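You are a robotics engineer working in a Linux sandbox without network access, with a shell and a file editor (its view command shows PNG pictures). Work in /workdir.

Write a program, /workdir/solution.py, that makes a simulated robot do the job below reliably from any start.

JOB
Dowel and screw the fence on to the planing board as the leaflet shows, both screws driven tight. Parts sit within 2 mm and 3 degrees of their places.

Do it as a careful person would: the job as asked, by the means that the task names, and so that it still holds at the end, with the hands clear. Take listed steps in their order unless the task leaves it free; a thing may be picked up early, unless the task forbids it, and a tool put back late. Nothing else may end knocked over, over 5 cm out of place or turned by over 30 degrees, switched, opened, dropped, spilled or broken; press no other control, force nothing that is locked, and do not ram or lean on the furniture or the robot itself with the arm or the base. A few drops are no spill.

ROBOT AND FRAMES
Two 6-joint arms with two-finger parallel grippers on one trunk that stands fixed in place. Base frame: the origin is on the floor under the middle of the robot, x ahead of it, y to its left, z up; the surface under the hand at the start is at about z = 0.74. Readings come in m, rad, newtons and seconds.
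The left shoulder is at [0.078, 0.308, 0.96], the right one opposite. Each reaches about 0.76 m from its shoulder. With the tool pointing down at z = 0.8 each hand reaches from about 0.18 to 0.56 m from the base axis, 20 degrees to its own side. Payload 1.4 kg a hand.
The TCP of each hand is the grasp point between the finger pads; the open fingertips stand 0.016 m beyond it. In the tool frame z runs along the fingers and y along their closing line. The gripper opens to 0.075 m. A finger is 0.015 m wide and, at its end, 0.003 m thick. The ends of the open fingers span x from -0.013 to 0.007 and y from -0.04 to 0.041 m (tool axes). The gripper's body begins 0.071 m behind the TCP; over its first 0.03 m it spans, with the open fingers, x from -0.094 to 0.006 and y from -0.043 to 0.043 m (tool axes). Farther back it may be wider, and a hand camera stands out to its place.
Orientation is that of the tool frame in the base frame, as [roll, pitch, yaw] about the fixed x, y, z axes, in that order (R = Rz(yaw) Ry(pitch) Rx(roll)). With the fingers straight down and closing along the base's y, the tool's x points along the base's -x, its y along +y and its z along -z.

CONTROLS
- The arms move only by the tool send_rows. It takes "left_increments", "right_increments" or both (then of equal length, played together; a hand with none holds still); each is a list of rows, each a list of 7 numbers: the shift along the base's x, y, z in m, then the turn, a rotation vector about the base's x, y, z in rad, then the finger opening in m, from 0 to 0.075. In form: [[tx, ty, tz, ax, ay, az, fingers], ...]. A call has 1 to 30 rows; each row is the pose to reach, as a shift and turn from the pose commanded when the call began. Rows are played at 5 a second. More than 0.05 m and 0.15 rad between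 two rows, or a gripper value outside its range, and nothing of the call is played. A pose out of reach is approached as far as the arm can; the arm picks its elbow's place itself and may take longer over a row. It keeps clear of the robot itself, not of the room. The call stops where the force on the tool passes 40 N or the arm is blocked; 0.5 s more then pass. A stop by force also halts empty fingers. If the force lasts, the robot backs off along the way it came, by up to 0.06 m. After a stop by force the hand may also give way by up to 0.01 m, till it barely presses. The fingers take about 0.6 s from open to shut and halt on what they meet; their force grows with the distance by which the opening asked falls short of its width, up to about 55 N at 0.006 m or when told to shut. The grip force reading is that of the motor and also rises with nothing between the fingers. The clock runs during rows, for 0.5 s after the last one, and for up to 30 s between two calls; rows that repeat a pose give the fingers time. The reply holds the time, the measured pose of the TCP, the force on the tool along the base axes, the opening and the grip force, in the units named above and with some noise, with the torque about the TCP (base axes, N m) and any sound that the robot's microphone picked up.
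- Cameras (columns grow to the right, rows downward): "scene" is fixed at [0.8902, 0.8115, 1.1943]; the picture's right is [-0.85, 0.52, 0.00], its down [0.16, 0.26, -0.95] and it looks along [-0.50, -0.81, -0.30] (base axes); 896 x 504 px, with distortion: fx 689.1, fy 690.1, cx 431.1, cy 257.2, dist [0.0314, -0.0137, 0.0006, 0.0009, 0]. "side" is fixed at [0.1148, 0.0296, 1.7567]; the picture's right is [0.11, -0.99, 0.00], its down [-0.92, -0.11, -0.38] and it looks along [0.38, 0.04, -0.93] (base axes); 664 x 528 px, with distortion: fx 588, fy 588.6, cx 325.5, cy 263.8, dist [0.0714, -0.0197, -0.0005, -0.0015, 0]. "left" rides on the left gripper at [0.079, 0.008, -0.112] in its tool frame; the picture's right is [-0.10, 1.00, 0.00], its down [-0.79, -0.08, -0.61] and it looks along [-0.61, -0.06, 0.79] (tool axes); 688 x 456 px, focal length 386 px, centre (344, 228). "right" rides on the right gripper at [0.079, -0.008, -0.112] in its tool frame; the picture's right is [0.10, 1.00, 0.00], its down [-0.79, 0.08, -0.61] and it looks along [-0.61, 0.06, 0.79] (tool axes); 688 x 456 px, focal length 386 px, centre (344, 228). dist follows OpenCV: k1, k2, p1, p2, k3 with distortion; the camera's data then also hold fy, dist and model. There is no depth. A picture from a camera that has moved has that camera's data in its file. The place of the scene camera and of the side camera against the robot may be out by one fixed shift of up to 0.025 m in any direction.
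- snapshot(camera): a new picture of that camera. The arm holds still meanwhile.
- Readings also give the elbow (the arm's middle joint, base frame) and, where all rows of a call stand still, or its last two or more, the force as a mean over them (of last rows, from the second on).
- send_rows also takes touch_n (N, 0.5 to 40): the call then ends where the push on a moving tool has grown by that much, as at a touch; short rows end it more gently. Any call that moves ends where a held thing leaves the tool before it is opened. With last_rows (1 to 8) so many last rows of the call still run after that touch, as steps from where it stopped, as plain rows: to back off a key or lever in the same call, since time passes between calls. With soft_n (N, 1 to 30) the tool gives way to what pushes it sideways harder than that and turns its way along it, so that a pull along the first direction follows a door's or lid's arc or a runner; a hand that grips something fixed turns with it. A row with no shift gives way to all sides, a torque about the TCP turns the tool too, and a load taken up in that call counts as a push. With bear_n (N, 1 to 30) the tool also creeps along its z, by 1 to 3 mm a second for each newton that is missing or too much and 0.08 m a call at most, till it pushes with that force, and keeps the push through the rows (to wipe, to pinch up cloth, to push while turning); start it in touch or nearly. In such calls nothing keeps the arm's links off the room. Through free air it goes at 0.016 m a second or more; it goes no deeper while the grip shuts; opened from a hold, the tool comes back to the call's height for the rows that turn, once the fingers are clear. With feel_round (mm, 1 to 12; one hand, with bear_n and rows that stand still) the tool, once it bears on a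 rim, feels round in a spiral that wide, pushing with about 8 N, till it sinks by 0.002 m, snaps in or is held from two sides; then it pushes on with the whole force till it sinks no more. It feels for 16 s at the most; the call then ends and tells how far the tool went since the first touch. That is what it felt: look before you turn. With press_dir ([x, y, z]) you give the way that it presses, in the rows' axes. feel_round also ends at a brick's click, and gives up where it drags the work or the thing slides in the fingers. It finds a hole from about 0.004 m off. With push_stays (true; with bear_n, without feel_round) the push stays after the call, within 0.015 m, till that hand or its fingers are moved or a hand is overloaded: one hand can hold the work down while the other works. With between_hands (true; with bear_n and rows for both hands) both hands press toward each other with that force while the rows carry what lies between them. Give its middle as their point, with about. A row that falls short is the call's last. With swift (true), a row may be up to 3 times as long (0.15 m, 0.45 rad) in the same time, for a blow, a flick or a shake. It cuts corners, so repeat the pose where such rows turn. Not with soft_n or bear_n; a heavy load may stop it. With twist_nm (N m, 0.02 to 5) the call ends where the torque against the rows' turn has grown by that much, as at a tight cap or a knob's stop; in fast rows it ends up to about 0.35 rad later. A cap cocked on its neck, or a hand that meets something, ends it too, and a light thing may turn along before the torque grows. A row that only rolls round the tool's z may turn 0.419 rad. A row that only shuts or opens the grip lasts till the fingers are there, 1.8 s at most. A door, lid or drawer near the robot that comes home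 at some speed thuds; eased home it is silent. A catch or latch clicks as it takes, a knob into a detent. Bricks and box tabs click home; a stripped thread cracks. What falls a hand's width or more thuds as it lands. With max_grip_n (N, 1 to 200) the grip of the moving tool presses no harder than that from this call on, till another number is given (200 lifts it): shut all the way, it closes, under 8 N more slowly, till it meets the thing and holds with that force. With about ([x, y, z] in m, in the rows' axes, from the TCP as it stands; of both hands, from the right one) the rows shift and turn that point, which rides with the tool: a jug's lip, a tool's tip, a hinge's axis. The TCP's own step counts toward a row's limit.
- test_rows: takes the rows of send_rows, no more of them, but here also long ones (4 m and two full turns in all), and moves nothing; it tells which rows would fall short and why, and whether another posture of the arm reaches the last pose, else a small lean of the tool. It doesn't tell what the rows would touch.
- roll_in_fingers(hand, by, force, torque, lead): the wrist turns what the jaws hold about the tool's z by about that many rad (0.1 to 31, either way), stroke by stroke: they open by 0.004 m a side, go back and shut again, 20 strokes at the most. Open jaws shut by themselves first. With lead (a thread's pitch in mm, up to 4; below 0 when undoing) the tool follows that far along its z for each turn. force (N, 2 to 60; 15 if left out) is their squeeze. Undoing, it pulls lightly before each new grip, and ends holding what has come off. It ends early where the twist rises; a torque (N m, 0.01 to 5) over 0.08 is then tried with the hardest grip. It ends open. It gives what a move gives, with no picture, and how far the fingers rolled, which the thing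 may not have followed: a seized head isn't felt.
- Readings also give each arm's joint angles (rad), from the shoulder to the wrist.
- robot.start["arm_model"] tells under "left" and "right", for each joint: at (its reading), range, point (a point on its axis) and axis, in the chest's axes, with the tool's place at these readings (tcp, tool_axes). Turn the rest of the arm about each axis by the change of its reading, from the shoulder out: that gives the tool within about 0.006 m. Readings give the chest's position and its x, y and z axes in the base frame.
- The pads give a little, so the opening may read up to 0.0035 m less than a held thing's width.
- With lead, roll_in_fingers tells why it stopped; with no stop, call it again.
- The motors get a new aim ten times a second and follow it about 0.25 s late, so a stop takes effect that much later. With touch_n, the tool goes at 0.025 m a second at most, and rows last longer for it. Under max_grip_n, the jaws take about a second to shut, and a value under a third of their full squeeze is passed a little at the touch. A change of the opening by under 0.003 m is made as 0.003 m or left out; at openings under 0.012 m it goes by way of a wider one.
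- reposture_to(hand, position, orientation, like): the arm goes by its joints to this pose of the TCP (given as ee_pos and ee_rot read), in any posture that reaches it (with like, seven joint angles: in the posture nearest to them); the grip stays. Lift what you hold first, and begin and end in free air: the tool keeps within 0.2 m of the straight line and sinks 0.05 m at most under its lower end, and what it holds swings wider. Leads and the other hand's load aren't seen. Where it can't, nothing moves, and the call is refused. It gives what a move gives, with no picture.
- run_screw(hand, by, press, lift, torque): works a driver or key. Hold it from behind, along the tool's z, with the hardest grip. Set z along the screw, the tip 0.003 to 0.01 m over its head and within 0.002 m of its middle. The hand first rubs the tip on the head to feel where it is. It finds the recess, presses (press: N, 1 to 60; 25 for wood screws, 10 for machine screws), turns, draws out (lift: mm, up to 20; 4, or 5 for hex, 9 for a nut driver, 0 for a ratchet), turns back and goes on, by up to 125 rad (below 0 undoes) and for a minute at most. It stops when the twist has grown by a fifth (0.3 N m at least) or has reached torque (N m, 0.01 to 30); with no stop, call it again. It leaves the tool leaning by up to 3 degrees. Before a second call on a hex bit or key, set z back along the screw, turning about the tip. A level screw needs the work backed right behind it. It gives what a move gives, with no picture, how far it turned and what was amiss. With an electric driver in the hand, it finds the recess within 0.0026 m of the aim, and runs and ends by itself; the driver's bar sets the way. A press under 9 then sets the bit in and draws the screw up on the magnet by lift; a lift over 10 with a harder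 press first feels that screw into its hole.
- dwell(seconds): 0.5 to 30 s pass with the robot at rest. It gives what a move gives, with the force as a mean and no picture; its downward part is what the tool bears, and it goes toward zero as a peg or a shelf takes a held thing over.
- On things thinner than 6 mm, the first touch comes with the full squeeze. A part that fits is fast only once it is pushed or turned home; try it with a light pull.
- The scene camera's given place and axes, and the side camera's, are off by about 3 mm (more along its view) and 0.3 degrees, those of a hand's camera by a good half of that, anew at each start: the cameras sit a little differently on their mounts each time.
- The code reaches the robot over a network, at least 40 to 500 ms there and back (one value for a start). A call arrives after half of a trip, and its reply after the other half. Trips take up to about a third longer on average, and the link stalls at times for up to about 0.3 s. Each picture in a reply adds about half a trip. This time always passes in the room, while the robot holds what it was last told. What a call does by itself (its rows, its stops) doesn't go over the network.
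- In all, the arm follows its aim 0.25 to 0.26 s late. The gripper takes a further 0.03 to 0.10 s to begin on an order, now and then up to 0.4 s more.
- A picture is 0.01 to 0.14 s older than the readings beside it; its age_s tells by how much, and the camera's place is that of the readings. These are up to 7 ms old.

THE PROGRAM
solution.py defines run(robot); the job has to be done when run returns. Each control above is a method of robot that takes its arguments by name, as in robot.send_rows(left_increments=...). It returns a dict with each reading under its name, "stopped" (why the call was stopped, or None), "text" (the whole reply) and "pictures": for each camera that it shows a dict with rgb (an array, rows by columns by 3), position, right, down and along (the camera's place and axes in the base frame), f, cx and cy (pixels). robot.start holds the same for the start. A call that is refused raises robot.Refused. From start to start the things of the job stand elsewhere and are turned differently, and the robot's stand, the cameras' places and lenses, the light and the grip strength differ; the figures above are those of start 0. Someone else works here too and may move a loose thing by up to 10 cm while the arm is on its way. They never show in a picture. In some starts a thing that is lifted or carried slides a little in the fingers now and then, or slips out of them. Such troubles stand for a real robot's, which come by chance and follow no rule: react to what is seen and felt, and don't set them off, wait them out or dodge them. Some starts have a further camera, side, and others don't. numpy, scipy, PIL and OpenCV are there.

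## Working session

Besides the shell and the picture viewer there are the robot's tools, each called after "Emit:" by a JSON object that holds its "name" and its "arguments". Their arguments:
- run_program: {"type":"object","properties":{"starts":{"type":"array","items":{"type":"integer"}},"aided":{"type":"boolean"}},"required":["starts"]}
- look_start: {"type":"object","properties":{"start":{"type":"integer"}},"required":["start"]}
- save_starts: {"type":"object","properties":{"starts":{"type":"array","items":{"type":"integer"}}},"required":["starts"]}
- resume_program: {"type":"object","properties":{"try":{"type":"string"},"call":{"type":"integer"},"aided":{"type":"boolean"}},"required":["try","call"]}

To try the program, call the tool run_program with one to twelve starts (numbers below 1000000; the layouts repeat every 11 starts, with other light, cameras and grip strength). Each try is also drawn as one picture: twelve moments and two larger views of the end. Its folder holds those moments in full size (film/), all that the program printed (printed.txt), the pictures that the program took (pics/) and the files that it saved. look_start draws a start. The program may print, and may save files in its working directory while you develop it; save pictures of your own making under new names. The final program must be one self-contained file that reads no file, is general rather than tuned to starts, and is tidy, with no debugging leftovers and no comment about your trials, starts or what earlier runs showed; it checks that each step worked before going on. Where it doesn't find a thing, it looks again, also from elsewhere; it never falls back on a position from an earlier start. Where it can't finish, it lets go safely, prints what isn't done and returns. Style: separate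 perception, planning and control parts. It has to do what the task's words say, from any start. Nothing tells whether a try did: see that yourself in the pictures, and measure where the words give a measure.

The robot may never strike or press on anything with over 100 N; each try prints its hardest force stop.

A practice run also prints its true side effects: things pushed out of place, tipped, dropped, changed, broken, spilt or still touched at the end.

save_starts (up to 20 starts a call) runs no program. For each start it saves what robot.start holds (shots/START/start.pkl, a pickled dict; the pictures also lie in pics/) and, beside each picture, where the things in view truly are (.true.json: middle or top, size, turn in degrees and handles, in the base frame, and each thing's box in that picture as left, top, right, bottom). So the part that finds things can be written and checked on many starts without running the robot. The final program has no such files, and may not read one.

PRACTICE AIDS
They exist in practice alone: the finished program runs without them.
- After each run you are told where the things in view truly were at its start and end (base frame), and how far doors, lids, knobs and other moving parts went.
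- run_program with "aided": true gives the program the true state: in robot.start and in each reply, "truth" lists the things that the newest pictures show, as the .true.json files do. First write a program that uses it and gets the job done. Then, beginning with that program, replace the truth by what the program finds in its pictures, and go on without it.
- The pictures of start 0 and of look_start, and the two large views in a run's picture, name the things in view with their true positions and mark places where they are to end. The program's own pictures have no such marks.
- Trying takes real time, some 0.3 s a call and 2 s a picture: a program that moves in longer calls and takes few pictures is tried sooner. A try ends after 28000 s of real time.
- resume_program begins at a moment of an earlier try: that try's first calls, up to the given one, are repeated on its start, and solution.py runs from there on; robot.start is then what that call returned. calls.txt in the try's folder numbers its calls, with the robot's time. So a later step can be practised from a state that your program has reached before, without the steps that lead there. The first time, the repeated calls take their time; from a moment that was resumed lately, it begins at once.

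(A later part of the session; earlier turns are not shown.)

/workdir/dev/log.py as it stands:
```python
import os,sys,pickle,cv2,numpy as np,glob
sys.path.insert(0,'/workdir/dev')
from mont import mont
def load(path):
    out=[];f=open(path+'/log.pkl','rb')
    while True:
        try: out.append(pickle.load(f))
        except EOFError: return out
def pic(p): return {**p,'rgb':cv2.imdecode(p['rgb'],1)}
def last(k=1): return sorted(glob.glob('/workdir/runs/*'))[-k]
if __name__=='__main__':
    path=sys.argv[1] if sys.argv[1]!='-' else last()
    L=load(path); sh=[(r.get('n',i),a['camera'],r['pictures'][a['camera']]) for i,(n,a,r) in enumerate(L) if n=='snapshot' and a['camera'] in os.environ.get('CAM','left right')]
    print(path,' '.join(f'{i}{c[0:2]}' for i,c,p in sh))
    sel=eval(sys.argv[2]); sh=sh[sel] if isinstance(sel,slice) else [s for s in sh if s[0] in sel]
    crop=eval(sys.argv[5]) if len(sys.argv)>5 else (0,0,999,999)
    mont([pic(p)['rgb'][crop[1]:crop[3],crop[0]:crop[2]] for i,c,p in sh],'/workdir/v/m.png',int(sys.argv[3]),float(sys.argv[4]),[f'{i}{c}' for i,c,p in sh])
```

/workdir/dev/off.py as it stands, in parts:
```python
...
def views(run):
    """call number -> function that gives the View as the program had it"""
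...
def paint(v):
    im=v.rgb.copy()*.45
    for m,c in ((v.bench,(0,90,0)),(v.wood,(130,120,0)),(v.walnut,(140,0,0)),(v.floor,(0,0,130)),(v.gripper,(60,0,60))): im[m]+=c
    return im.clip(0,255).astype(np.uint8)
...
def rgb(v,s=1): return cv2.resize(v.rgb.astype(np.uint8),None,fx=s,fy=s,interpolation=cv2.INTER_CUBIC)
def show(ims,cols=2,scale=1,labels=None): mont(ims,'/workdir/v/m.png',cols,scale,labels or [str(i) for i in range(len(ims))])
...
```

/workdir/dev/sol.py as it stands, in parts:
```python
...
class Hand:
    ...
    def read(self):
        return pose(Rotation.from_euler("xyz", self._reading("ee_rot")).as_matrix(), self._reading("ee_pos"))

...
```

```bash
cd /workdir; cat src/22_things.py
```

```text
# =============================================================================
# Perception: the things of the job
# =============================================================================

# Each box has its frame's origin under its middle; a dowel's is in its middle, with x along it.
BED_SIZE = np.array([0.19, 0.26, 0.024])
BED_STEP, BED_REBATE = -0.045, 0.016
BED_TOP = TABLE + BED_SIZE[2]
FENCE_SIZE = np.array([0.14, 0.04, 0.022])
FENCE_SEAT = pose(place=(0.025, -0.085, BED_SIZE[2]))
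SCREW_HOLES = np.array([(-0.020, 0, FENCE_SIZE[2]), (0.020, 0, FENCE_SIZE[2])])
DOWEL_HOLES = apply(FENCE_SEAT, [(-0.053, 0, 0), (0.053, 0, 0)])
DOWEL_RADIUS, DOWEL_LENGTH, DOWEL_PROUD = 0.004, 0.030, 0.014
DOWEL_SIZE = np.array([DOWEL_LENGTH, 2 * DOWEL_RADIUS, 2 * DOWEL_RADIUS])
DOWEL_SKIN = np.array([(x * DOWEL_LENGTH, DOWEL_RADIUS * np.cos(a), DOWEL_RADIUS * np.sin(a))
                       for x in (-0.49, 0.49) for a in np.arange(12) * np.pi / 6])
STAND_SIZE = np.array([0.12, 0.03, 0.032])
STAND_HEADS = np.array([(0.015, 0, 0.041), (0.045, 0, 0.041)])
HEAD_RADIUS, THREAD_RADIUS, SCREW_BELOW = 0.004, 0.0015, 0.032
BLOCK_SIZE = np.array([0.19, 0.07, 0.07])
BLOCK_BIT = np.array([-0.0425, 0.0, 0.006])
# The driver's frame has its origin in the bit's tip and z up its shaft.
SHAFT_RADIUS, BIT_RADIUS, DRIVER_GRIP, DRIVER_WEIGHT = 0.003, 0.0023, 0.150, 3.2
DRIVER_SKIN = np.array([(radius * np.cos(a), radius * np.sin(a), z) for a in np.arange(4) * np.pi / 2
                        for z, radius in ((0, 0), (0.04, 0.003), (0.09, 0.02), (0.13, 0.025), (0.17, 0.025), (0.22, 0.025))])
RECESS = 0.003
PANEL = Shape()
PANEL.face((-0.0213, -0.013, 0.126), (-0.0213, 0.013, 0.190), (-1, 0, 0), 0.0012)
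PANEL.sharp = False


def bed_shape():
    shape = Shape()
    x, y, z = BED_SIZE * (0.5, 0.5, 1)
    shape.face((BED_STEP, -y, z), (x, y, z), UP)
    shape.face((-x, -y, BED_REBATE), (BED_STEP, y, BED_REBATE), UP, skip=[(1, 0, 0)])
    for sign in (-1, 1):
        shape.edge((sign * x, -y, 0), (sign * x, y, 0), (sign, 0, 0), -UP, 0.01)
        shape.edge((-x, sign * y, 0), (x, sign * y, 0), (0, sign, 0), -UP, 0.01)
    for centre in DOWEL_HOLES:
        shape.hole(centre, DOWEL_RADIUS)
    for centre in apply(FENCE_SEAT, SCREW_HOLES * (1, 1, 0)):
        shape.hole(centre, 0.00135, 6)
    return shape


def corners(frame, size):
    return apply(frame, np.array(list(itertools.product((-0.5, 0.5), (-0.5, 0.5), (0, 1)))) * size)


def box_skin(size):
    """Points over a box's foot and top."""
    return np.mgrid[-0.5:0.5:7j, -0.5:0.5:2j, 0:1:2j].reshape(3, -1).T * size


def outside_box(frame, size, points):
    """How far the nearest of the points is outside a box; below zero if it is inside."""
    return np.max(np.abs(apply(inverse(frame), points) - UP * size[2] / 2) - size / 2, 1).min()


def flattened(frame, height=TABLE):
    return flat_pose(*frame[:2, 3], yaw_of(frame), height)


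def share_of(view, mask, points, least=0.3):
    """How much of the points that the view shows lies on the mask; None if it shows too few."""
    pixels = view.project(points)
    shown = view.shows(pixels)
    return float(sample(mask.astype(np.float32), pixels[shown]).mean()) if shown.mean() > least else None


class Box:
    """A box-like thing, and how to find it in views."""

    def __init__(self, name, size, shape, colour, least):
        self.name, self.size, self.shape, self.colour, self.least = name, size, shape, colour, least

    def top(self, frame):
        grid = np.mgrid[-0.4:0.4:9j, -0.3:0.3:3j, 1:1:1j].reshape(3, -1).T
        return apply(frame, grid * self.size)

    def votes(self, view):
        """The pixels that speak for it (1) and against it (-1)."""
        return 1.0 * view.timber - view.bench

    def plausible(self, view, frame):
        return (share_of(view, getattr(view, self.colour), self.top(frame), 0.1) or 0) > 0.45

    def recognised(self, view, frame):
        """Whether a view tells it from other things."""
        return self.plausible(view, frame)

    def spot(self, view, frame, shift=0.003, turn=2 * DEG, doubt=1.0, covered=None):
        """Its fit near a pose, or None."""
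        fit = locate(view, self.shape, frame, lying(view, frame, shift, turn, doubt), view.timber, self.votes(view), covered)
        absent = (share_of(view, view.bare, self.top(fit.world), 0.1) or 0) > 0.3
        return fit if fit.share > self.least and fit.matched > 35 and not absent else None

    def guesses(self, views):
        found = search_box(views, lambda view: 1.0 * view.wood - view.bare, self.size, 3)
        return [frame @ pose(rot_z(turn)) for frame in found for turn in (0, np.pi)]

    def search(self, views, doubt=2.0):
        """Its best fit anywhere, or None."""
        fits = []
        for frame in self.guesses(views):
            shown = [view for view in views if self.recognised(view, frame)]
            for view in sorted(shown, key=lambda view: -self._sight(view, frame))[:2]:
                fit = self.spot(view, frame, 0.006, 4 * DEG, doubt)
                if fit and self.recognised(view, fit.world):
                    fits.append(fit)
        return max(fits, key=lambda fit: fit.score, default=None)

    def _sight(self, view, frame):
        ray = frame[:3, 3] - view.camera[:3, 3]
        return view.shows(view.project(apply(frame, self.shape.points))).mean() ** 2 * -ray[2] / norm(ray) ** 1.5


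class Fence(Box):
    """It lies on the bench or on the bed; after a fall it may also be propped up on an edge."""

    def guesses(self, views):
        return [frame for height in (TABLE, BED_TOP) for frame in search_box(views, self.votes, self.size, 2, height)]

    def spot(self, view, frame, shift=0.003, turn=2 * DEG, doubt=1.0, covered=None):
        level = super().spot(view, frame, shift, turn, doubt, covered)
        if level and level.share > 0.85:
            return level
        fits = [level] if level else []
        lever = adjoint(inverse(view.tool) @ frame @ pose(place=UP * self.size[2] / 2))
        loose = lever @ spread(shift + 0.003, (10 * DEG, 6 * DEG, turn + 2 * DEG)) @ lever.T
        for tip in [np.eye(3)] + [rot(sign * angle * DEG) for rot, angle in ((rot_y, 15), (rot_x, 30)) for sign in (-1, 1)]:
            fit = locate(view, self.shape, frame @ turn_about(UP * self.size[2] / 2, tip), loose, view.timber, self.votes(view))
            if fit.share > 0.72 and fit.matched > 45 and self.plausible(view, fit.world) and self._at_rest(fit.world):
                fit.score *= 0.85
                fits.append(fit)
        return max(fits, key=lambda fit: fit.score, default=None)

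    def _at_rest(self, frame):
        return frame[2, 2] > 0.6 and TABLE - 0.006 < corners(frame, self.size)[:, 2].min() < BED_TOP + 0.02

    def held(self, view, expected):
        """Its fit between the fingers, or None."""
        fit = locate(view, self.shape, view.tool @ expected, spread((0.004, 0.001, 0.004), (1 * DEG, 4 * DEG, 1 * DEG)),
                     view.timber, self.votes(view))
        return fit if fit.share > self.least and fit.matched > 25 else None

    def votes(self, view):
        return 1.0 * view.walnut - (view.bare | (view.wood & (view.light > 0.3)))


class Stand(Box):
    """The screws' stand. Other parts have its size, so it is known by the heads that it still holds."""

    def recognised(self, view, frame):
        return self.plausible(view, frame) and any(find_head(view, head) is not None for head in apply(frame, STAND_HEADS))

    def guesses(self, views):
        found = search_box(views, lambda view: 1.0 * (view.timber | view.steel) - view.bare, self.size, 40)
        return [frame @ pose(rot_z(turn)) for frame in found for turn in (0, np.pi)]


class Block(Box):
    """The tool block, known by the green body of the electric driver, which stands in its nearer hole."""

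    def guesses(self, views):
        evidence = sum(Plan.warp(view, 2.0 * view.green - ~view.hidden, TABLE + height)
                       for view in views for height in (0.13, 0.16, 0.19, 0.215))
        evidence = ndimage.uniform_filter(evidence, 15)
        if evidence.max() < 1.5:
            return []
        place = Plan.places(np.unravel_index(np.argmax(evidence), evidence.shape))
        frames = [flat_pose(*place, yaw) @ pose(place=-BLOCK_BIT * (1, 1, 0)) for yaw in np.arange(-72, 73, 6) * DEG]
        tops = sum(Plan.warp(view, view.wood * 1.0 - 2 * view.bench, TABLE + self.size[2]) for view in views)
        best = max(frames, key=lambda frame: tops[Plan.footprint(frame, self.size)].sum())
        return [best @ pose(place=(along, 0, 0)) for along in (0, -0.03, 0.03, -0.06, -0.09)]


BED = Box("bed", BED_SIZE, bed_shape(), "wood", 0.8)
FENCE = Fence("fence", FENCE_SIZE, Shape.box(FENCE_SIZE, [(x, 0.004) for x in SCREW_HOLES[:, 0]]), "walnut", 0.55)
STAND = Stand("stand", STAND_SIZE, Shape.box(STAND_SIZE, [(-0.045, 0.004), (-0.015, 0.004)]), "timber", 0.55)
BLOCK = Block("block", BLOCK_SIZE, Shape.box(BLOCK_SIZE, pitch=0.006), "timber", 0.5)


def find_fingertips(views):
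    """The pixel of the shut fingers' apex; they are what stays dark from view to view."""
    left, top = np.round(views[0].project_held(FINGERTIP)).astype(int) - (25, 18)
    patch = np.max([view.rgb[top:top + 50, left:left + 50, 0] for view in views], 0)
    dark, light = np.percentile(patch[40:], 10), np.median(patch[:6])
    cover = np.clip((light - patch) / (light - dark + 1e-6), 0, 1)
    solid = cover > 0.6
    rows = np.flatnonzero(solid.sum(1) >= 3)
    if light < 1.6 * dark or not len(rows) or not 6 < rows[0] < 32 or solid[rows[0] + 3].sum() > 18:
        return None
    return np.array([left + np.nonzero(solid[rows[0] + 1:rows[0] + 5])[1].mean(), top + rows[0] - 0.5])


def find_head(view, near, within=0.007):
    """The middle of a screw's head near a point and at its height, or None."""
    cell = 0.0005
    span = int((within + 2 * HEAD_RADIUS) / cell)
    grid = np.stack(np.mgrid[-span:span + 1, -span:span + 1], -1) * cell
    pixels = view.project(near + np.pad(grid, ((0, 0), (0, 0), (0, 1))))
    if view.shows(pixels[span - 10:span + 11, span - 10:span + 11]).mean() < 0.9:
        return None
    radius = np.linalg.norm(grid, axis=-1)
    disc, ring = radius < HEAD_RADIUS, (radius > 1.3 * HEAD_RADIUS) & (radius < 1.9 * HEAD_RADIUS)
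    grey = sample(grow(view.steel, 1) * np.clip((view.blue - 0.02) / 0.18, 0, 1), pixels)
    score = cv2.filter2D(grey, -1, disc / disc.sum() - ring / ring.sum())
    score[radius > within] = 0
    if score.max() < 0.4:
        return None
    best = score > 0.9 * score.max()
    return near + np.r_[grid[best].mean(0), 0]


def fit_dowel(view, frame, shift, turn, on_bench):
    """The fit of a dowel that lies near a pose."""
    shape = Shape.rod(apply(inverse(frame), view.camera[:3, 3]), DOWEL_RADIUS, DOWEL_LENGTH)
    masks = (~view.bench, ~view.timber) if on_bench else (~view.gripper, None)
    return fit_shape(view, shape, inverse(view.tool) @ frame, lying(view, frame, shift, turn, 0.05), *masks, reaches=(4, 3, 2, 2))


def dowels_on_bench(view):
    """Fits of the small wooden things on the bench that have a dowel's size."""
    height = TABLE + DOWEL_RADIUS
    count, labels, stats, _ = cv2.connectedComponentsWithStats(view.timber.astype(np.uint8))
    fits = []
    for label in range(1, count):
        if not 40 < stats[label, cv2.CC_STAT_AREA] < 6000:
            continue
        blob = labels == label
        around = grow(blob, 5) & ~grow(blob, 2)
        pixels = np.argwhere(blob)[:, ::-1].astype(float)
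        if view.bench[around].mean() < 0.6 or not view.shows(pixels).all():
            continue
        points = view.on_level(pixels, height)
        if np.ptp(points, axis=0).max() > 0.07:
            continue
        middle = points.mean(0)
        for axis in np.linalg.svd(points - middle, full_matrices=False)[2][:2]:
            fit = fit_dowel(view, flat_pose(*middle[:2], np.arctan2(axis[1], axis[0]), height), 0.003, 15 * DEG, True)
            outline = view.outline(view.project(apply(fit.world, DOWEL_SKIN)))
            fit.overlap = (outline & blob).sum() / (outline | blob).sum()
            if fit.overlap > 0.62 and fit.share > 0.5:
                fits.append(fit)
                break
    return fits


def dowel_on_bed(view, bed, taken):
    """The fit of a dowel that lies on the bed, or None. Wood on wood shows only by its shading."""
    cell = 0.001
    half = (BED_SIZE[:2] / 2 / cell).astype(int)
    grid = np.stack(np.mgrid[-half[0]:half[0] + 1, -half[1]:half[1] + 1], -1) * cell
    level = np.where(grid[..., :1] < BED_STEP, BED_REBATE, BED_SIZE[2]) + DOWEL_RADIUS
    pixels = view.project(apply(bed, np.concatenate([grid, level], -1)))
    usable = view.shows(pixels) & (sample(view.timber.astype(np.float32), pixels) > 0.5)
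    for hole in taken:
        usable &= np.linalg.norm(grid - hole[:2], axis=-1) > 0.014
    flat = sample(view.rgb, pixels)
    flat[~usable] = np.median(flat[usable], 0) if usable.any() else 0
    flat = flat.astype(np.uint8)
    odd = np.abs(np.log((flat + 4.0) / (cv2.medianBlur(flat, 25) + 4.0))).mean(-1)
    odd = (np.minimum(odd, 0.2) * usable).astype(np.float32)
    near = np.stack(np.mgrid[-26:27, -26:27], -1) * cell
    yaws, scores = np.arange(0, 180, 10) * DEG, []
    for yaw in yaws:
        along, across = np.abs(near @ rot_z(yaw)[:2, :2]).transpose(2, 0, 1)
        inner = (along < 0.015) & (across < 0.004)
        ends, sides = (along > 0.018) & (along < 0.026) & (across < 0.004), (along < 0.015) & (np.abs(across - 0.01) < 0.003)
        scores.append(cv2.filter2D(odd, -1, inner / inner.sum() - 0.7 * ends / ends.sum() - 0.7 * sides / sides.sum()))
    best, turn = np.max(scores, 0), np.argmax(scores, 0)
    peaks = np.argwhere((best == ndimage.maximum_filter(best, 15)) & (best > 0.03))
    fits = []
    for peak in sorted(map(tuple, peaks), key=lambda peak: -best[peak])[:3]:
        guess = bed @ flat_pose(*grid[peak], yaws[turn[peak]], level[peak][0])
        fits += [fit_dowel(view, guess @ pose(place=(x, y, 0)), 0.002, 6 * DEG, False)
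                 for x in (-0.002, 0.002) for y in (-0.0015, 0, 0.0015)]
    return max((fit for fit in fits if fit.share > 0.6 and fit.matched > 20), key=lambda fit: fit.score, default=None)


def held_dowel(view, expected):
    """A dowel's pose in the tool frame, seen end on between the fingers and over the bench; None if it sits askew."""
    cell, span, face = 0.0001, 130, 0.00285
    across = np.array([0.0, 1.0, 0.0])
    axes = np.array([np.cross(expected[:3, 0], across), across])
    grid = np.stack(np.mgrid[-span:span + 1, -60:61], -1) * cell
    pixels = view.project_held(apply(expected, (-DOWEL_LENGTH / 2, 0, 0)) + grid @ axes)
    radius = np.linalg.norm(np.mgrid[-40:41, -40:41] * cell, axis=0)
    inner, outer = np.abs(radius - face + 0.0004) < 0.0004, np.abs(radius - face - 0.0004) < 0.0004
    score = cv2.filter2D(np.sqrt(sample(view.rgb[..., 0].copy(), pixels) / 255), -1, inner / inner.sum() - outer / outer.sum())
    score[:, :40] = score[:, -40:] = 0
    row, column = np.unravel_index(np.argmax(score), score.shape)
    labels, _ = ndimage.label(sample(view.red, pixels[:, column - 15:column + 16]).mean(1) > 0.17)
    extent = np.sum(labels == labels[row]) * cell
    note("held", mm(extent), mm(grid[row, column]), round(float(score.max()), 3))
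    if not labels[row] or not 0.0055 < extent < 0.0098:
        return None
    return shifted(expected, grid[row, column] @ axes)


def held_driver(view, expected):
    """The driver's pose in the tool frame, from the black panel on its green body; None if that doesn't show."""
    dark = (view.red > -0.15) & (view.light < -0.1)
    slide = spread((0.008, 0.0015, 0.008), (0.7 * DEG, 4 * DEG, 0.7 * DEG))
    fits = (fit_shape(view, PANEL, expected @ pose(place=-UP * sunk), slide, dark, view.green, (24, 12, 5, 3, 2))
            for sunk in (0, 0.01, -0.01, 0.02))
    foot = np.linspace((-0.0213, -0.01, 0.126), (-0.0213, 0.01, 0.126), 9)
    for fit in fits:
        sides = [share_of(view, mask, apply(fit.world, foot + UP * step)) or 0 for mask, step in ((dark, 0.0015), (view.green, -0.0015))]
        if fit.matched > 45 and min(sides) > 0.7:
            return fit
    return None


def across(view, point):
    """The level direction across the line of sight to a point."""
    return unit(np.cross(UP, point - view.camera[:3, 3]))


def rod_evidence(view, driver, low, high, radius, offsets):
    """For each offset across the line of sight, the evidence of a rod between two heights on the driver's axis."""
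    axis = apply(driver, np.outer(np.arange(low, high, 0.001), UP))
    pixels = view.project(axis[:, None] + offsets[:, None] * across(view, driver[:3, 3]))
    shown, cell = view.shows(pixels), offsets[1] - offsets[0]
    colour = ndimage.uniform_filter1d(np.log(sample(view.rgb, pixels) + 12), 5, axis=0)
    step = np.linalg.norm(ndimage.gaussian_filter1d(colour, 0.0003 / cell, axis=1, order=1), axis=-1) / cell
    edges = shown * step / (step + 90)
    sides, beyond = ([ndimage.shift(edges, (0, sign * round(reach / cell)), order=0) for sign in (-1, 1)]
                     for reach in (radius, radius + 0.0022))
    return (np.sqrt(sides[0] * sides[1]) - 0.2 * (beyond[0] + beyond[1])).sum(0) / np.maximum(shown.sum(0), len(axis) / 2)


def find_shaft(view, driver):
    """How far across the line of sight the bit is from where it is expected, or None. Bare steel shows by its edges."""
    offsets = np.linspace(-0.02, 0.02, 201)
    upper, middle, bit = (rod_evidence(view, driver, *part, offsets) for part in
                          ((0.045, 0.083, SHAFT_RADIUS), (0.019, 0.045, SHAFT_RADIUS), (0.006, 0.017, BIT_RADIUS)))
    whole = (0.4 * upper + 0.4 * middle + 0.2 * bit) * (np.abs(offsets) < 0.014)
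    note("shaft", round(whole.max(), 2))
    if whole.max() < 0.3:
        return None
    lower = (0.15 * upper + 0.55 * middle + 0.3 * bit) * (np.abs(offsets - offsets[np.argmax(whole)]) < 0.003)
    return np.average(offsets, weights=np.maximum(lower - 0.8 * lower.max(), 0))


def screw_on_bit(view, driver, offset):
    """Whether a screw hangs on the bit, which shows at that offset."""
    evidence = rod_evidence(view, driver, -0.030, -0.008, THREAD_RADIUS, offset + np.linspace(-0.01, 0.01, 101))[35:66].max()
    note("screw on bit", round(evidence, 2))
    return evidence > 0.48
```

```bash
cd /workdir; cat src/24_scene.py; cat dev/t17.py dev/t12.py dev/off.py
```

```text
class Scene:
    """What is known of the bench: where the things are, and how high the rest stands."""

    LEVELS = (0.036, 0.024, 0.012, 0.0)
    UNSEEN = 0.048

    def __init__(self, calibration):
        self.calibration = calibration
        self.frames = {}
        self.dowels = []
        self.filled = []
        self.driver_home = True
        self.clutter = np.full(Plan.SHAPE, self.UNSEEN, np.float32)
        self.green = np.zeros(Plan.SHAPE, bool)

    def __getitem__(self, box):
        return self.frames.get(box.name)

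    def need(self, box):
        if self[box] is None:
            raise Trouble(f"the {box.name} has not been found")
        return self[box]

    def place(self, box, frame):
        """Notes where a box lies; it is no longer part of the clutter."""
        level = flattened(frame, BED_TOP if box is FENCE and self.over_bed(frame[:3, 3]) else TABLE)
        propped = box is FENCE and np.any(np.greater(gap(frame, level), (0.007, 5 * DEG)))
        self.frames[box.name] = frame if propped else level
        self.clutter[Plan.footprint(frame, box.size + 0.014)] = 0

    def over_bed(self, point):
        return self[BED] is not None and bool(np.all(np.abs(apply(inverse(self[BED]), point)[:2]) < BED_SIZE[:2] / 2))

    def bed_points(self):
        """Points over the bed and over the strip before it."""
        grid = np.mgrid[-0.8:0.5:4j, -0.5:0.5:4j, 1:1:1j].reshape(3, -1).T
        return apply(self[BED], grid * BED_SIZE)

    def sight_bed(self, view, covered=None):
        """The bed's pose as a near view shows it."""
        fit = BED.spot(view, self[BED], covered=covered)
        if fit is None:
            raise Trouble("the bed is no longer where it was")
        note("bed", fit.matched, fit.expected, mm(fit.world[:3, 3] - self[BED][:3, 3]), dg(difference(fit.world, self[BED])[3:]))
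        self.place(BED, fit.world)
        return fit.world

    def forget_dowel(self, dowel):
        self.dowels = [other for other in self.dowels if other is not dowel]

    def sight_dowel(self, view, dowel):
        """A loose dowel's pose as a near view shows it."""
        fits = [fit for fit in dowels_on_bench(view) if gap(fit.world, dowel)[0] < 0.015]
        fit = fits[0] if fits else fit_dowel(view, dowel, 0.003, 5 * DEG, not self.over_bed(dowel[:3, 3]))
        if fit.share < 0.4:
            if (share_of(view, view.bench, apply(dowel, DOWEL_SKIN / 2)) or 0) > 0.5:
                raise Trouble("the dowel is no longer where it was")
            return dowel
        seen = flat_pose(*fit.world[:2, 3], yaw_of(dowel) + wrap(yaw_of(fit.world) - yaw_of(dowel), np.pi), dowel[2, 3])
        self.forget_dowel(dowel)
        self.dowels.append(seen)
        return seen

    def sight_dowel_on_bed(self, view, bed):
        """The pose of a dowel that lies on the bed, from a view and the bed's fit in it; or None."""
        self.dowels = [other for other in self.dowels if not self.over_bed(other[:3, 3])]
        fit = dowel_on_bed(view, bed.world, DOWEL_HOLES)
        if fit is None:
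            return None
        local = inverse(bed.world) @ fit.world
        level = BED_REBATE if local[0, 3] < BED_STEP else BED_SIZE[2]
        self.dowels.append(self[BED] @ flattened(local, level + DOWEL_RADIUS))
        note("on bed", mm(local[:3, 3]), dg(yaw_of(local)), round(fit.share, 2))
        return self.dowels[-1]

    def carve(self, view):
        """Where the bench shows, nothing stands in the line of sight."""
        bare = ~grow(~view.bare, 1)
        for level in self.LEVELS:
            seen = Plan.warp(view, bare, TABLE + level) > 0.5
            self.clutter[seen] = np.minimum(self.clutter[seen], level)
        self.green |= Plan.warp(view, ~grow(~view.bench, 2), TABLE) > 0.5

    def bare_spots(self, near):
        """Points of the bench with only bench round them, the nearest first."""
        free = ~grow(~self.green | (self.heights() > 0), 7)
        spots = Plan.places(6 * np.argwhere(free[::6, ::6]))
        spots = np.c_[spots, np.full(len(spots), TABLE)]
        return spots[np.argsort(np.linalg.norm(spots - near, axis=1))]

    def calibrate(self, view):
        """Fits the bed in a view, if it shows well, and improves the calibration by it."""
        doubt = (8, 4, 3)[min(2, self.calibration.count(view.side))]
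        fit = None
        if self[BED] is not None:
            if view.shows(view.project(apply(self[BED], BED.shape.points))).mean() < 0.3:
                return
            fit = BED.spot(view, self[BED], 0.001, 0.2 * DEG, doubt)
        fit = fit or BED.search([view], doubt)
        if fit and fit.share > 0.87:
            self.frames[BED.name] = self.calibration.add_bed(view, fit)

    def take_stock(self, views, boxes):
        """Looks for these boxes and for the loose dowels in the views of a survey. Gives the boxes that it didn't find."""
        for view in views:
            view.update()
            self.carve(view)
        self.clutter[:np.argmax(self.green.sum(1) > 60)] = 0
        fits = {box: box.search(views) for box in boxes}
        for box, fit in fits.items():
            if fit:
                self.place(box, fit.world)
        if self[BED] is not None:
            self.place(BED, self[BED])
            self.dowels = self._loose_dowels(views)
        return [box for box, fit in fits.items() if not fit]

    def _loose_dowels(self, views):
        sightings = [(view, fit) for view in views for fit in dowels_on_bench(view)]
        sightings.sort(key=lambda pair: norm(pair[1].world[:3, 3] - pair[0].camera[:3, 3]) / pair[1].overlap ** 2)
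        found = []
        for view, fit in sightings:
            frame = flattened(fit.world, TABLE + DOWEL_RADIUS)
            core = apply(frame, np.outer((-0.006, 0, 0.006), (1, 0, 0)))
            later = views[views.index(view) + 1:]
            gone = any((share_of(other, ~grow(~other.bench, 6), core) or 0) > 0.9 for other in later)
            if not gone and self._could_be_dowel(frame) and all(gap(frame, other)[0] > 0.015 for other in found):
                found.append(frame)
        return found

    def _could_be_dowel(self, frame):
        place = frame[:3, 3]
        return place[0] < 0.8 and not self.over_bed(place) and self.clutter[self._cell(place)] < self.UNSEEN

    @staticmethod
    def _cell(point):
        return tuple(np.clip(np.round(Plan.cells(point)).astype(int), 0, np.array(Plan.SHAPE) - 1))

    def heights(self, without=None):
        """How high things stand over the bench, with some margin round them. One thing may be left out."""
        heights = cv2.morphologyEx(self.clutter, cv2.MORPH_OPEN, np.ones((5, 5), np.uint8))

        def stamp(frame, size, top):
            covered = Plan.footprint(frame, np.array([*size[:2], 0]))
            heights[covered] = np.maximum(heights[covered], top)

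        for frame in self.dowels:
            if frame is not without:
                stamp(frame, DOWEL_SIZE, frame[2, 3] + DOWEL_RADIUS - TABLE)
        if self[BED] is not None:
            stamp(self[BED], BED_SIZE, BED_REBATE)
            stamp(self[BED] @ pose(place=((BED_SIZE[0] / 2 + BED_STEP) / 2, 0, 0)),
                  (BED_SIZE[0] / 2 - BED_STEP, BED_SIZE[1]), BED_SIZE[2])
            for hole in self.filled:
                stamp(self[BED] @ pose(place=DOWEL_HOLES[hole]), (0.008, 0.008), BED_SIZE[2] + DOWEL_LENGTH / 2)
        for box, extra in ((FENCE, 0), (STAND, 0.009), (BLOCK, 0)):
            if self[box] is not None and box is not without:
                stamp(self[box], box.size, corners(self[box], box.size)[:, 2].max() - TABLE + extra)
        if self[BLOCK] is None:
            stamp(flat_pose(0.7, -0.35, 0), (0.4, 0.45), 0.24)
        else:
            stamp(self[BLOCK] @ pose(place=-BLOCK_BIT), (0.055, 0.055), 0.205)
            if self.driver_home and without is not BLOCK:
                stamp(self[BLOCK] @ pose(place=BLOCK_BIT), (0.07, 0.085), 0.235)
        return cv2.dilate(heights, cv2.getStructuringElement(cv2.MORPH_ELLIPSE, (5, 5)))
exec(open('/workdir/dev/off.py').read())
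run=sys.argv[1]; V=views(run); L=load(run); n0=_U(open(run+'/findingtheparts.pkl','rb')).load()[0]
class R: start=L[0][2]
crew=Crew(R); S=crew.scene; cal=crew.calibration; ims=[]; labels=[]
for n in V:
    if n>n0: break
    v=V[n](cal=cal)
    if n<5: continue
    before=len(cal.sightings); bed=S[BED]
    im=rgb(v)
    if bed is not None: dots(im,v.project(apply(bed,BED.shape.points)),(0,0,255),1,10); fit=locate(v,BED.shape,bed,lying(v,bed,.001,.2*DEG,(8,4,3)[min(2,cal.count(v.side))]),v.timber,BED.votes(v))
    S.calibrate(v)
    if bed is not None and hasattr(fit,'edges'): dots(im,fit.edges[fit.good],(0,255,0),1,12); dots(im,fit.edges[~fit.good],(255,0,0),1,12)
    print(n,v.side,len(cal.sightings)-before,bed is not None and (fit.matched,fit.expected),round(cal.misfit)); ims.append(im); labels.append(str(n))
print({k:np.r_[mm(t[:3]),dg(t[3:11]),mm(t[11:14])] for k,t in cal.terms.items()})
show(ims,4,.5,labels)
exec(open('/workdir/dev/off.py').read())
import inspect
src=open('/workdir/src/20_view.py').read()
a=src.index('def fit_shape'); b=src.index('def align_roughly'); old=src[a:b]
def variant(cond,face):
    new=old.replace("        use &= ~shape.rim | (reach <= 3)\n",f"        side = -np.sum(unit(points) * outward, 1)\n        use &= (~shape.rim | (reach <= 3)) & ~(shape.sharp & ~shape.rim & (side > 0.03) & (side < 0.2) & ({cond}))\n").replace('< -0.08',f'< -{face}')
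    return new
variants={'old':old,'coarse':variant('reach > 3',0.08),'coarse3':variant('reach > 3',0.03),'all':variant('True',0.03),'c2':variant('reach > 2',0.03)}
rows=[]
rng=np.random.default_rng(0)
for run in sorted(glob.glob('/workdir/runs/051_start*')):
    V=views(run); S=getjob(run+'/findingtheparts.pkl').crew.scene; cal=S.calibration
    late=getjob(run+'/thefence.pkl'); n0=_U(open(run+'/thefence.pkl','rb')).load()[0]
    for n in V:
        if n<5: continue
        if n<=34: things=[(FENCE,S[FENCE]),(STAND,S[STAND]),(BED,S[BED])]
        elif n>n0 and late.crew.scene[FENCE] is not None: things=[(FENCE,late.crew.scene[FENCE]),(STAND,S[STAND])]
        else: continue
        v=V[n](cal=cal)
        if n>34 and v.side=='right': continue
        for box,f in things:
            if f is None or v.shows(v.project(apply(f,box.shape.points))).mean()<.6: continue
            f=f@flat_pose(*rng.normal(0,.002,2),rng.normal(0,1*DEG),0); row=[]
            for k,code in variants.items():
                exec(code); fit=locate(v,box.shape,f,lying(v,f,.003,2*DEG),v.timber,box.votes(v)); row.append((fit.share,fit.matched))
            rows.append((box.name,n>34,row))
for name in ('fence','stand','bed'):
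    for late in (False,True):
        R=np.array([r for b,l,r in rows if b==name and l==late])
        if len(R): print(name,late,len(R),*[f"| {k} {R[:,i,0].mean():.3f} {np.mean(R[:,i,0]>.55):.2f} {np.mean(R[:,i,0]>.85):.2f} {R[:,i,1].mean():.0f}" for i,k in enumerate(variants)])
v=views('/workdir/runs/051_start14')[239](); f=flat_pose(.5195,-.0552,-1.77*DEG,.764)
for k,code in variants.items():
    exec(code); fit=locate(v,FENCE.shape,f,lying(v,f,.003,2*DEG),v.timber,FENCE.votes(v)); print(k,fit.matched,fit.expected,mm(fit.world[:3,3]))
import sys,pickle,json,glob; sys.path.insert(0,'/workdir/dev')
exec(''.join(open(f).read() for f in sorted(glob.glob('/workdir/src/*.py'))))
exec(open('/workdir/dev/harness.py').read())
from log import load,pic,last; from mont import mont
def note(*a): print('  note',*a)
def getjob(path): return _fix(_U(open(path,'rb')).load()[1])
def allof(path):
    out=[];f=open(path,'rb')
    while True:
        try: out.append(pickle.load(f))
        except EOFError: return out
def views(run):
    """call number -> function that gives the View as the program had it"""
    L={r['n']:r for n,a,r in load(run)}; out={}
    S=load(sorted(glob.glob('/workdir/runs/018_start0'))[0])[0][2]
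    if 'arm_model' in L[min(L)]: S=L[min(L)]
    kin={s:Kinematics(S['arm_model'][s],S['chest position']) for s in ('left','right')}
    for d in allof(run+'/views.pkl'):
        def make(d=d,cal=None):
            if cal is None: cal=Calibration(kin); cal.terms=d['terms']; cal.bench_colours=dict(d.get('bench',{}))
            v=View(pic(L[d['n']]['pictures'][d['side']]),d['read'],Posture(**d['posture']),d['opening'],cal); v.held=d['held']; return v
        out[d['n']]=make
    return out
def paint(v):
    im=v.rgb.copy()*.45
    for m,c in ((v.bench,(0,90,0)),(v.wood,(130,120,0)),(v.walnut,(140,0,0)),(v.floor,(0,0,130)),(v.gripper,(60,0,60))): im[m]+=c
    return im.clip(0,255).astype(np.uint8)
def dots(im,px,c,s=1,r=8):
    for p in np.reshape(px,(-1,2)):
        if np.all(np.abs(p)<3000): cv2.circle(im,tuple(np.round((p+.5)*s*8-4).astype(int)),r,c,-1,cv2.LINE_AA,3)
    return im
def rgb(v,s=1): return cv2.resize(v.rgb.astype(np.uint8),None,fx=s,fy=s,interpolation=cv2.INTER_CUBIC)
def show(ims,cols=2,scale=1,labels=None): mont(ims,'/workdir/v/m.png',cols,scale,labels or [str(i) for i in range(len(ims))])
def layout(k):
    T={}
    for f in glob.glob(f'/workdir/shots/{k}/pics/*.true.json'):
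        for t in json.load(open(f))['things']:
            L=T.setdefault(t['name'],[])
            if not any(np.allclose(t['centre'],u['centre'],atol=.002) for u in L): L.append(t)
    return T
def yawtilt(T):
    z=T[:3,2]; y=T[:3,1]; yaw=np.arctan2(-y[0],y[1]); f=np.array([np.cos(yaw),np.sin(yaw),0]); return dg([yaw,np.arctan2(z@f,-z[2])],0)
def truecrew(k):
    class R: pass
    R.start=pickle.load(open(f'/workdir/shots/{k}/start.pkl','rb')); crew=Crew(R); S=crew.scene; S.clutter[:]=0; S.green[:]=True
    T=pickle.load(open('/workdir/dev/layouts.pkl','rb'))[k]
    for n,L in T.items():
        for t in L:
            if 'size' not in t or 'foot_top_z' not in t: continue
            c=t['centre']; f=flat_pose(c[0],c[1],t['yaw']*DEG)
            if 'bed' in n: S.frames['bed']=flat_pose(c[0],c[1],wrap((t['yaw']-90)*DEG,np.pi))
            elif 'fence' in n: S.frames['fence']=f
            elif n=='tool block': S.frames['block']=f
            elif n=='screw stand': S.frames['stand']=f
            elif 'dowel' in n: S.dowels.append(flat_pose(c[0],c[1],(t['yaw']+90)*DEG,.744))
            elif 'screw' in n or c[0]>1.1 or abs(c[1])>.58: continue
            else:
                m=Plan.footprint(f,np.array(t['size'])); S.clutter[m]=np.maximum(S.clutter[m],min(.048,t['foot_top_z'][1]-.74))
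    W=T.get('wood screw',[])
    if S[STAND] is None and len(W)==2:
        a,b=sorted((np.array(w['centre']) for w in W),key=lambda c:c[0]); y=np.arctan2(*(b-a)[1::-1]); S.frames['stand']=flat_pose(*a[:2],y)@pose(place=(-.015,0,0))
    return crew
```

```bash
cd /workdir; cat dev/harness.py dev/build.py dev/full.py dev/e18.py dev/ed.py; python3 dev/t17.py runs/052_start22
```

```text
import pickle,time,os,traceback,io
np.set_printoptions(precision=4,suppress=True,linewidth=170)
class Rec:
    def __init__(s,robot,base=0): s.r=robot; s.start=robot.start; s.Refused=robot.Refused; s.n=base; s.f=open('log.pkl','wb'); s.put('start',{},robot.start)
    def put(s,n,a,rep):
        r={k:v for k,v in rep.items() if k!='pictures'}
        r['pictures']={c:{**p,'rgb':cv2.imencode('.png',p['rgb'],[cv2.IMWRITE_PNG_COMPRESSION,1])[1]} for c,p in rep.get('pictures',{}).items()}
        r['n']=s.n; pickle.dump((n,a,r),s.f); s.f.flush()
    def __getattr__(s,n):
        def f(**a):
            rep=getattr(s.r,n)(**a); s.n+=1; s.put(n,a,rep); return rep
        return f
REPORT=False; REC=[None]; NOTES=[None]
def extra(rep): return [l for l in rep['text'].split('\n') if not l.startswith(('left_','right_','chest','clock','right joints','left joints'))]
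def mm(v,n=1): return np.round(np.asarray(v)*1000,n)
def dg(v,n=2): return np.round(np.asarray(v)/DEG,n)
def note(*a):
    if NOTES[0] is None: NOTES[0]=open('notes.txt','w')
    print(REC[0].n if REC[0] else '',*a,file=NOTES[0],flush=True)
class _P(pickle.Pickler):
    def persistent_id(s,o):
        if isinstance(o,Rec): return ('rec','')
        if isinstance(o,type) and globals().get(o.__name__) is o: return ('g',o.__name__)
        if isinstance(o,Box): return ('g',o.name.upper())
class _U(pickle.Unpickler):
    def persistent_load(s,p): return REC[0] if p[0]=='rec' else globals()[p[1]]
_look=Hand.look
def _logged(self):
    v=_look(self)
    with open('views.pkl','ab') as f: pickle.dump(dict(n=REC[0].n,side=v.side,read=self.read,posture=v.posture.__dict__,opening=v.opening,terms={k:t.copy() for k,t in self.calibration.terms.items()},held=self.held,bench=dict(self.calibration.bench_colours)),f)
    return v
Hand.look=_logged
def checkpoint(job,tag):
    eyes=job.crew.eyes
    for v in eyes.values():
        for k in list(v.__dict__):
            if k in ('linear','red','blue','light'): del v.__dict__[k]
    job.crew.link.readings.pop('pictures',None)
    with open(f'{tag}.pkl','wb') as f: _P(f).dump((REC[0].n,job))
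    note('CHECKPOINT',tag)
def restore(robot,path):
    REC[0]=Rec(robot); n,job=_U(open(path,'rb')).load(); REC[0].n=n; _fix(job); return job
def _fix(job):
    c=job.crew.calibration
    job.crew.link.__dict__.setdefault('clicks',0)
    for h in (job.crew.left,job.crew.right): h.__dict__.setdefault('adrift',False)
    if not hasattr(c,'bench_colours'): c.bench_colours={'left':(np.array([-.04,-.39]),95),'right':(np.array([-.02,-.345]),100)}
    return job
def start(robot):
    REC[0]=Rec(robot); return REC[0]
def tr(link,names,cam='side'):
    T=link.call('snapshot',camera=cam)['truth']
    note('  T',' | '.join(f"{t['name'][-6:]} {t.get('pivot',t['centre'])} y{t.get('yaw',t.get('now'))} t{t.get('tilt',t.get('axis'))}" for t in T if any(n in t['name'] for n in names)))
    return T
def st(h,tag=''):
    note(tag,'tcp',mm(h.tool[:3,3]),'F',h._reading('ft_force'),'M',np.array(h._reading('moment')),'w',mm(h.opening),h._reading('grasp_force'),extra(h.link.readings))
def guarded(f):
    def run(robot):
        try: f(robot)
        except Exception as e: note(traceback.format_exc()[-900:]); print('FAILED',repr(e))
    return run
class J: pass
def trace(cls,names,what,cam='scene'):
    for nm in names:
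        def wrap_(f,nm=nm):
            def g(self,*a,**k):
                r=f(self,*a,**k); T=self.link.call('snapshot',camera=cam)['truth']
                note(nm,self.push and self.push[0][0][2],mm(self.tool[:3,3]),self._reading('ft_force'),mm(self.opening),'|'.join(f"{t.get('pivot',t['centre'])} y{t.get('yaw')} t{t.get('tilt')}" for t in T if what(t))); return r
            return g
        setattr(cls,nm,wrap_(getattr(cls,nm)))
def where():
    import sys
    return ' < '.join(f'{f.name}:{f.lineno}' for f in traceback.extract_tb(sys.exc_info()[2])[::-1][:5])
def mark(name,L):
    job=J(); job.crew=L['crew']; job.D,job.F,job.S=L['dowelling'],L['fencing'],L['screwing']; S=job.crew.scene
    if name.startswith('find'):
        c=job.crew.calibration; note('sightings',len(c.sightings),'misfit',round(c.misfit),'marks',len(c.marks),'tips',list(c.fingertips),*[(k,*mm(f[:2,3],0).tolist(),float(dg(yaw_of(f),0))) for k,f in S.frames.items() if f is not None],'dowels',*[mm(f[:2,3],0) for f in S.dowels])
    checkpoint(job,name.replace(' ','')+''); note('clock',job.crew.link.readings['clock'],L['undone'])
_run=run
def truth(self):
    T=self.crew.link.call('snapshot',camera='scene')['truth']
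    return T,([t for t in T if 'shaft' in t['name']] or [dict(pivot=[0,0,0],axis=[0,0],now=0)])[0]
def report(self,tag,goal):
    if not REPORT or 'truth' not in self.crew.link.readings: return
    hand=self.hand; T,sh=truth(self)
    sc=min([t for t in T if 'wood screw' in t['name']] or [dict(centre=[0,0,0],yaw=0,tilt=0)],key=lambda t:norm(np.subtract(t['centre'],sh['pivot'])))
    note(tag,mm(apply(hand.tool,self.bit)-apply(goal,self.bit)),dg(difference(hand.tool,goal)[3:],1),'F',hand._reading('ft_force')[2],hand._reading('moment'),'| sh',mm(sh['pivot'],0),sh['axis'][:2],sh['now'],'| sc',mm(sc['centre'],0),sc['yaw'],sc['tilt'],[l for l in extra(self.crew.link.readings) if 'so far' not in l and 'snap' not in l][:0])
    return sh,sc
import glob,sys
src=''.join(open(f).read() for f in sorted(glob.glob('/workdir/src/*.py')))
open('/workdir/dev/sol.py','w').write(src)
if len(sys.argv)>1 and sys.argv[1]=='final': open('/workdir/solution.py','w').write(src)
elif len(sys.argv)>1:
    open('/workdir/solution.py','w').write(src+'\n'+open('/workdir/dev/harness.py').read()+'\n'+open(sys.argv[1]).read())
@guarded
def run(robot): _run(start(robot))
@guarded
def run(robot):
    job=restore(robot,'/workdir/runs/037_start0/fence.pkl'); crew=job.crew; scene=crew.scene; hand=crew.right; left=crew.left
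    scene.place(FENCE,scene[BED]@FENCE_SEAT); hand.adrift=True; hand.lift(.01)
    job.S=S=Screwing(crew)
    for k in (0,1):
        persist(lambda:S.fit(k),S.recover); checkpoint(job,f'driven{k}')
    persist(S.put_away,S.recover); crew.withdraw()
def sub(f,a,b,n=1):
    f='/workdir/src/'+[x for x in __import__('os').listdir('/workdir/src') if x.startswith(str(f))][0] if isinstance(f,int) or len(f)<3 else f
    s=open(f).read(); assert s.count(a)>=1,(f,a); assert n==0 or s.count(a)==1,('many',f,a); open(f,'w').write(s.replace(a,b))
def between(f,a,b,new):
    f='/workdir/src/'+[x for x in __import__('os').listdir('/workdir/src') if x.startswith(str(f))][0]
    s=open(f).read(); i=s.index(a); j=s.index(b,i+1) if b else len(s); open(f,'w').write(s[:i]+new+s[j:])
7 right 1 False 2
9 right 1 (104, 104) 9
11 right 0 (25, 25) 9
13 right 1 (103, 103) 19
15 right 1 (203, 203) 23
17 right 1 (256, 263) 28
20 left 0 (100, 279) 28
22 left 0 (132, 292) 28
24 left 0 (213, 288) 28
26 left 0 (165, 313) 28
28 left 0 (144, 212) 28
30 left 0 (8, 31) 28
32 left 0 (50, 71) 28
34 left 0 (0, 0) 28
36 left 0 (8, 39) 28
{'left': array([-0.  , -0.  ,  0.  , -0.  , -0.  , -0.  , -0.  ,  0.  ,  0.  ,  0.5 ,  0.33,  0.  ,  0.  ,  0.  ]), 'right': array([ 0.  , -0.  ,  0.8 , -0.01, -0.93,  0.  , -0.56,  0.75, -2.62,  0.27,  0.27, -0.6 ,  0.5 ,  2.2 ])}
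```

View /workdir/v/m.png

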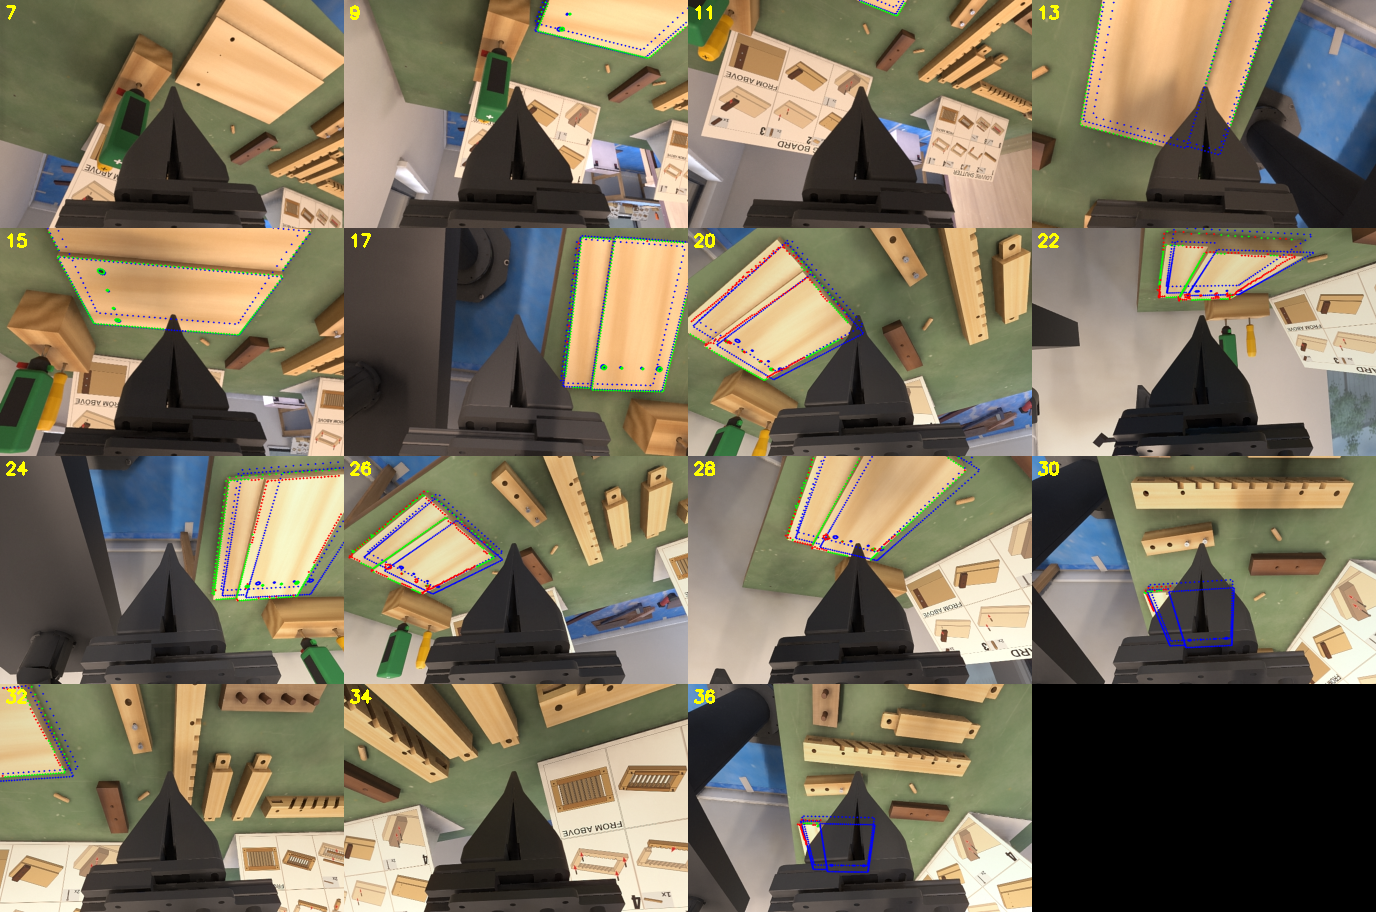

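```bash
cd /workdir; cat > dev/t19.py <<'E'
exec(open('/workdir/dev/off.py').read())
run=sys.argv[1]; V=views(run); ims=[]
for n in map(int,sys.argv[2:]):
    v=V[n](); ims+= [rgb(v),paint(v)]
    s=cv2.GaussianBlur(v.rgb,(0,0),.9)
    for lo,hi in ((180,200),(200,215),(215,230),(230,240),(240,246),(246,251),(251,256)):
        m=(s[...,0]>=lo)&(s[...,0]<hi)&~v.gripper
        if m.sum()>100: print(n,lo,m.sum(),np.median(s[m],0).round(),'red',np.percentile(v.red[m],[10,50,90]).round(2),'blue',np.percentile(v.blue[m],[10,50,90]).round(2),'light',np.median(v.light[m]).round(2))
show(ims,4,.5)
E
python3 dev/t19.py runs/052_start22 20 22 24 28
```

```text
20 180 6549 [191. 152. 101.] red [0.13 0.29 0.35] blue [-0.15 -0.07  0.22] light 0.22
20 200 5440 [207. 165. 112.] red [0.13 0.29 0.34] blue [-0.14 -0.06  0.22] light 0.31
20 215 9362 [227. 183. 124.] red [0.21 0.27 0.29] blue [-0.1  -0.07  0.02] light 0.41
20 230 46600 [236. 203. 148.] red [0.13 0.2  0.25] blue [-0.06  0.01  0.07] light 0.51
20 240 10554 [242. 220. 168.] red [0.12 0.15 0.19] blue [0.02 0.06 0.07] light 0.59
22 180 44331 [192. 176. 161.] red [0.12 0.13 0.15] blue [0.17 0.23 0.26] light 0.36
22 200 20796 [204. 186. 168.] red [0.12 0.13 0.25] blue [0.   0.22 0.25] light 0.42
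22 215 39609 [224. 207. 166.] red [0.08 0.12 0.2 ] blue [0.01 0.09 0.23] light 0.52
22 230 5957 [231. 225. 206.] red [0.06 0.08 0.11] blue [0.23 0.24 0.24] light 0.6
24 180 3886 [189. 148.  93.] red [0.12 0.29 0.32] blue [-0.18 -0.13  0.05] light 0.09
24 200 2039 [208. 169. 120.] red [0.11 0.26 0.34] blue [-0.15 -0.01  0.23] light 0.22
24 215 6938 [224. 182. 130.] red [0.11 0.25 0.34] blue [-0.15 -0.01  0.22] light 0.3
24 230 6605 [235. 196. 145.] red [0.16 0.22 0.29] blue [-0.07  0.02  0.05] light 0.37
24 240 14159 [245. 232. 181.] red [0.05 0.1  0.19] blue [0.03 0.07 0.12] light 0.54
24 246 19630 [248. 236. 185.] red [0.06 0.24 0.24] blue [0.02 0.08 0.11] light 0.55
24 251 4932 [252. 236. 181.] red [0.24 0.24 0.24] blue [0.01 0.06 0.1 ] light 0.55
28 180 18977 [191. 172. 157.] red [0.13 0.14 0.28] blue [-0.05  0.23  0.25] light 0.26
28 200 20589 [208. 176. 130.] red [0.14 0.24 0.29] blue [-0.05  0.04  0.24] light 0.28
28 215 19581 [223. 184. 134.] red [0.14 0.25 0.28] blue [-0.05  0.03  0.23] light 0.32
28 230 21174 [237. 202. 148.] red [0.13 0.22 0.24] blue [-0.01  0.03  0.2 ] light 0.41
28 240 14942 [243. 221. 171.] red [0.1  0.15 0.21] blue [0.03 0.08 0.22] light 0.5
28 246 8434 [248. 237. 213.] red [0.1  0.18 0.24] blue [0.09 0.22 0.23] light 0.57
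28 251 10807 [254. 247. 223.] red [0.06 0.24 0.24] blue [0.05 0.23 0.25] light 0.61
```

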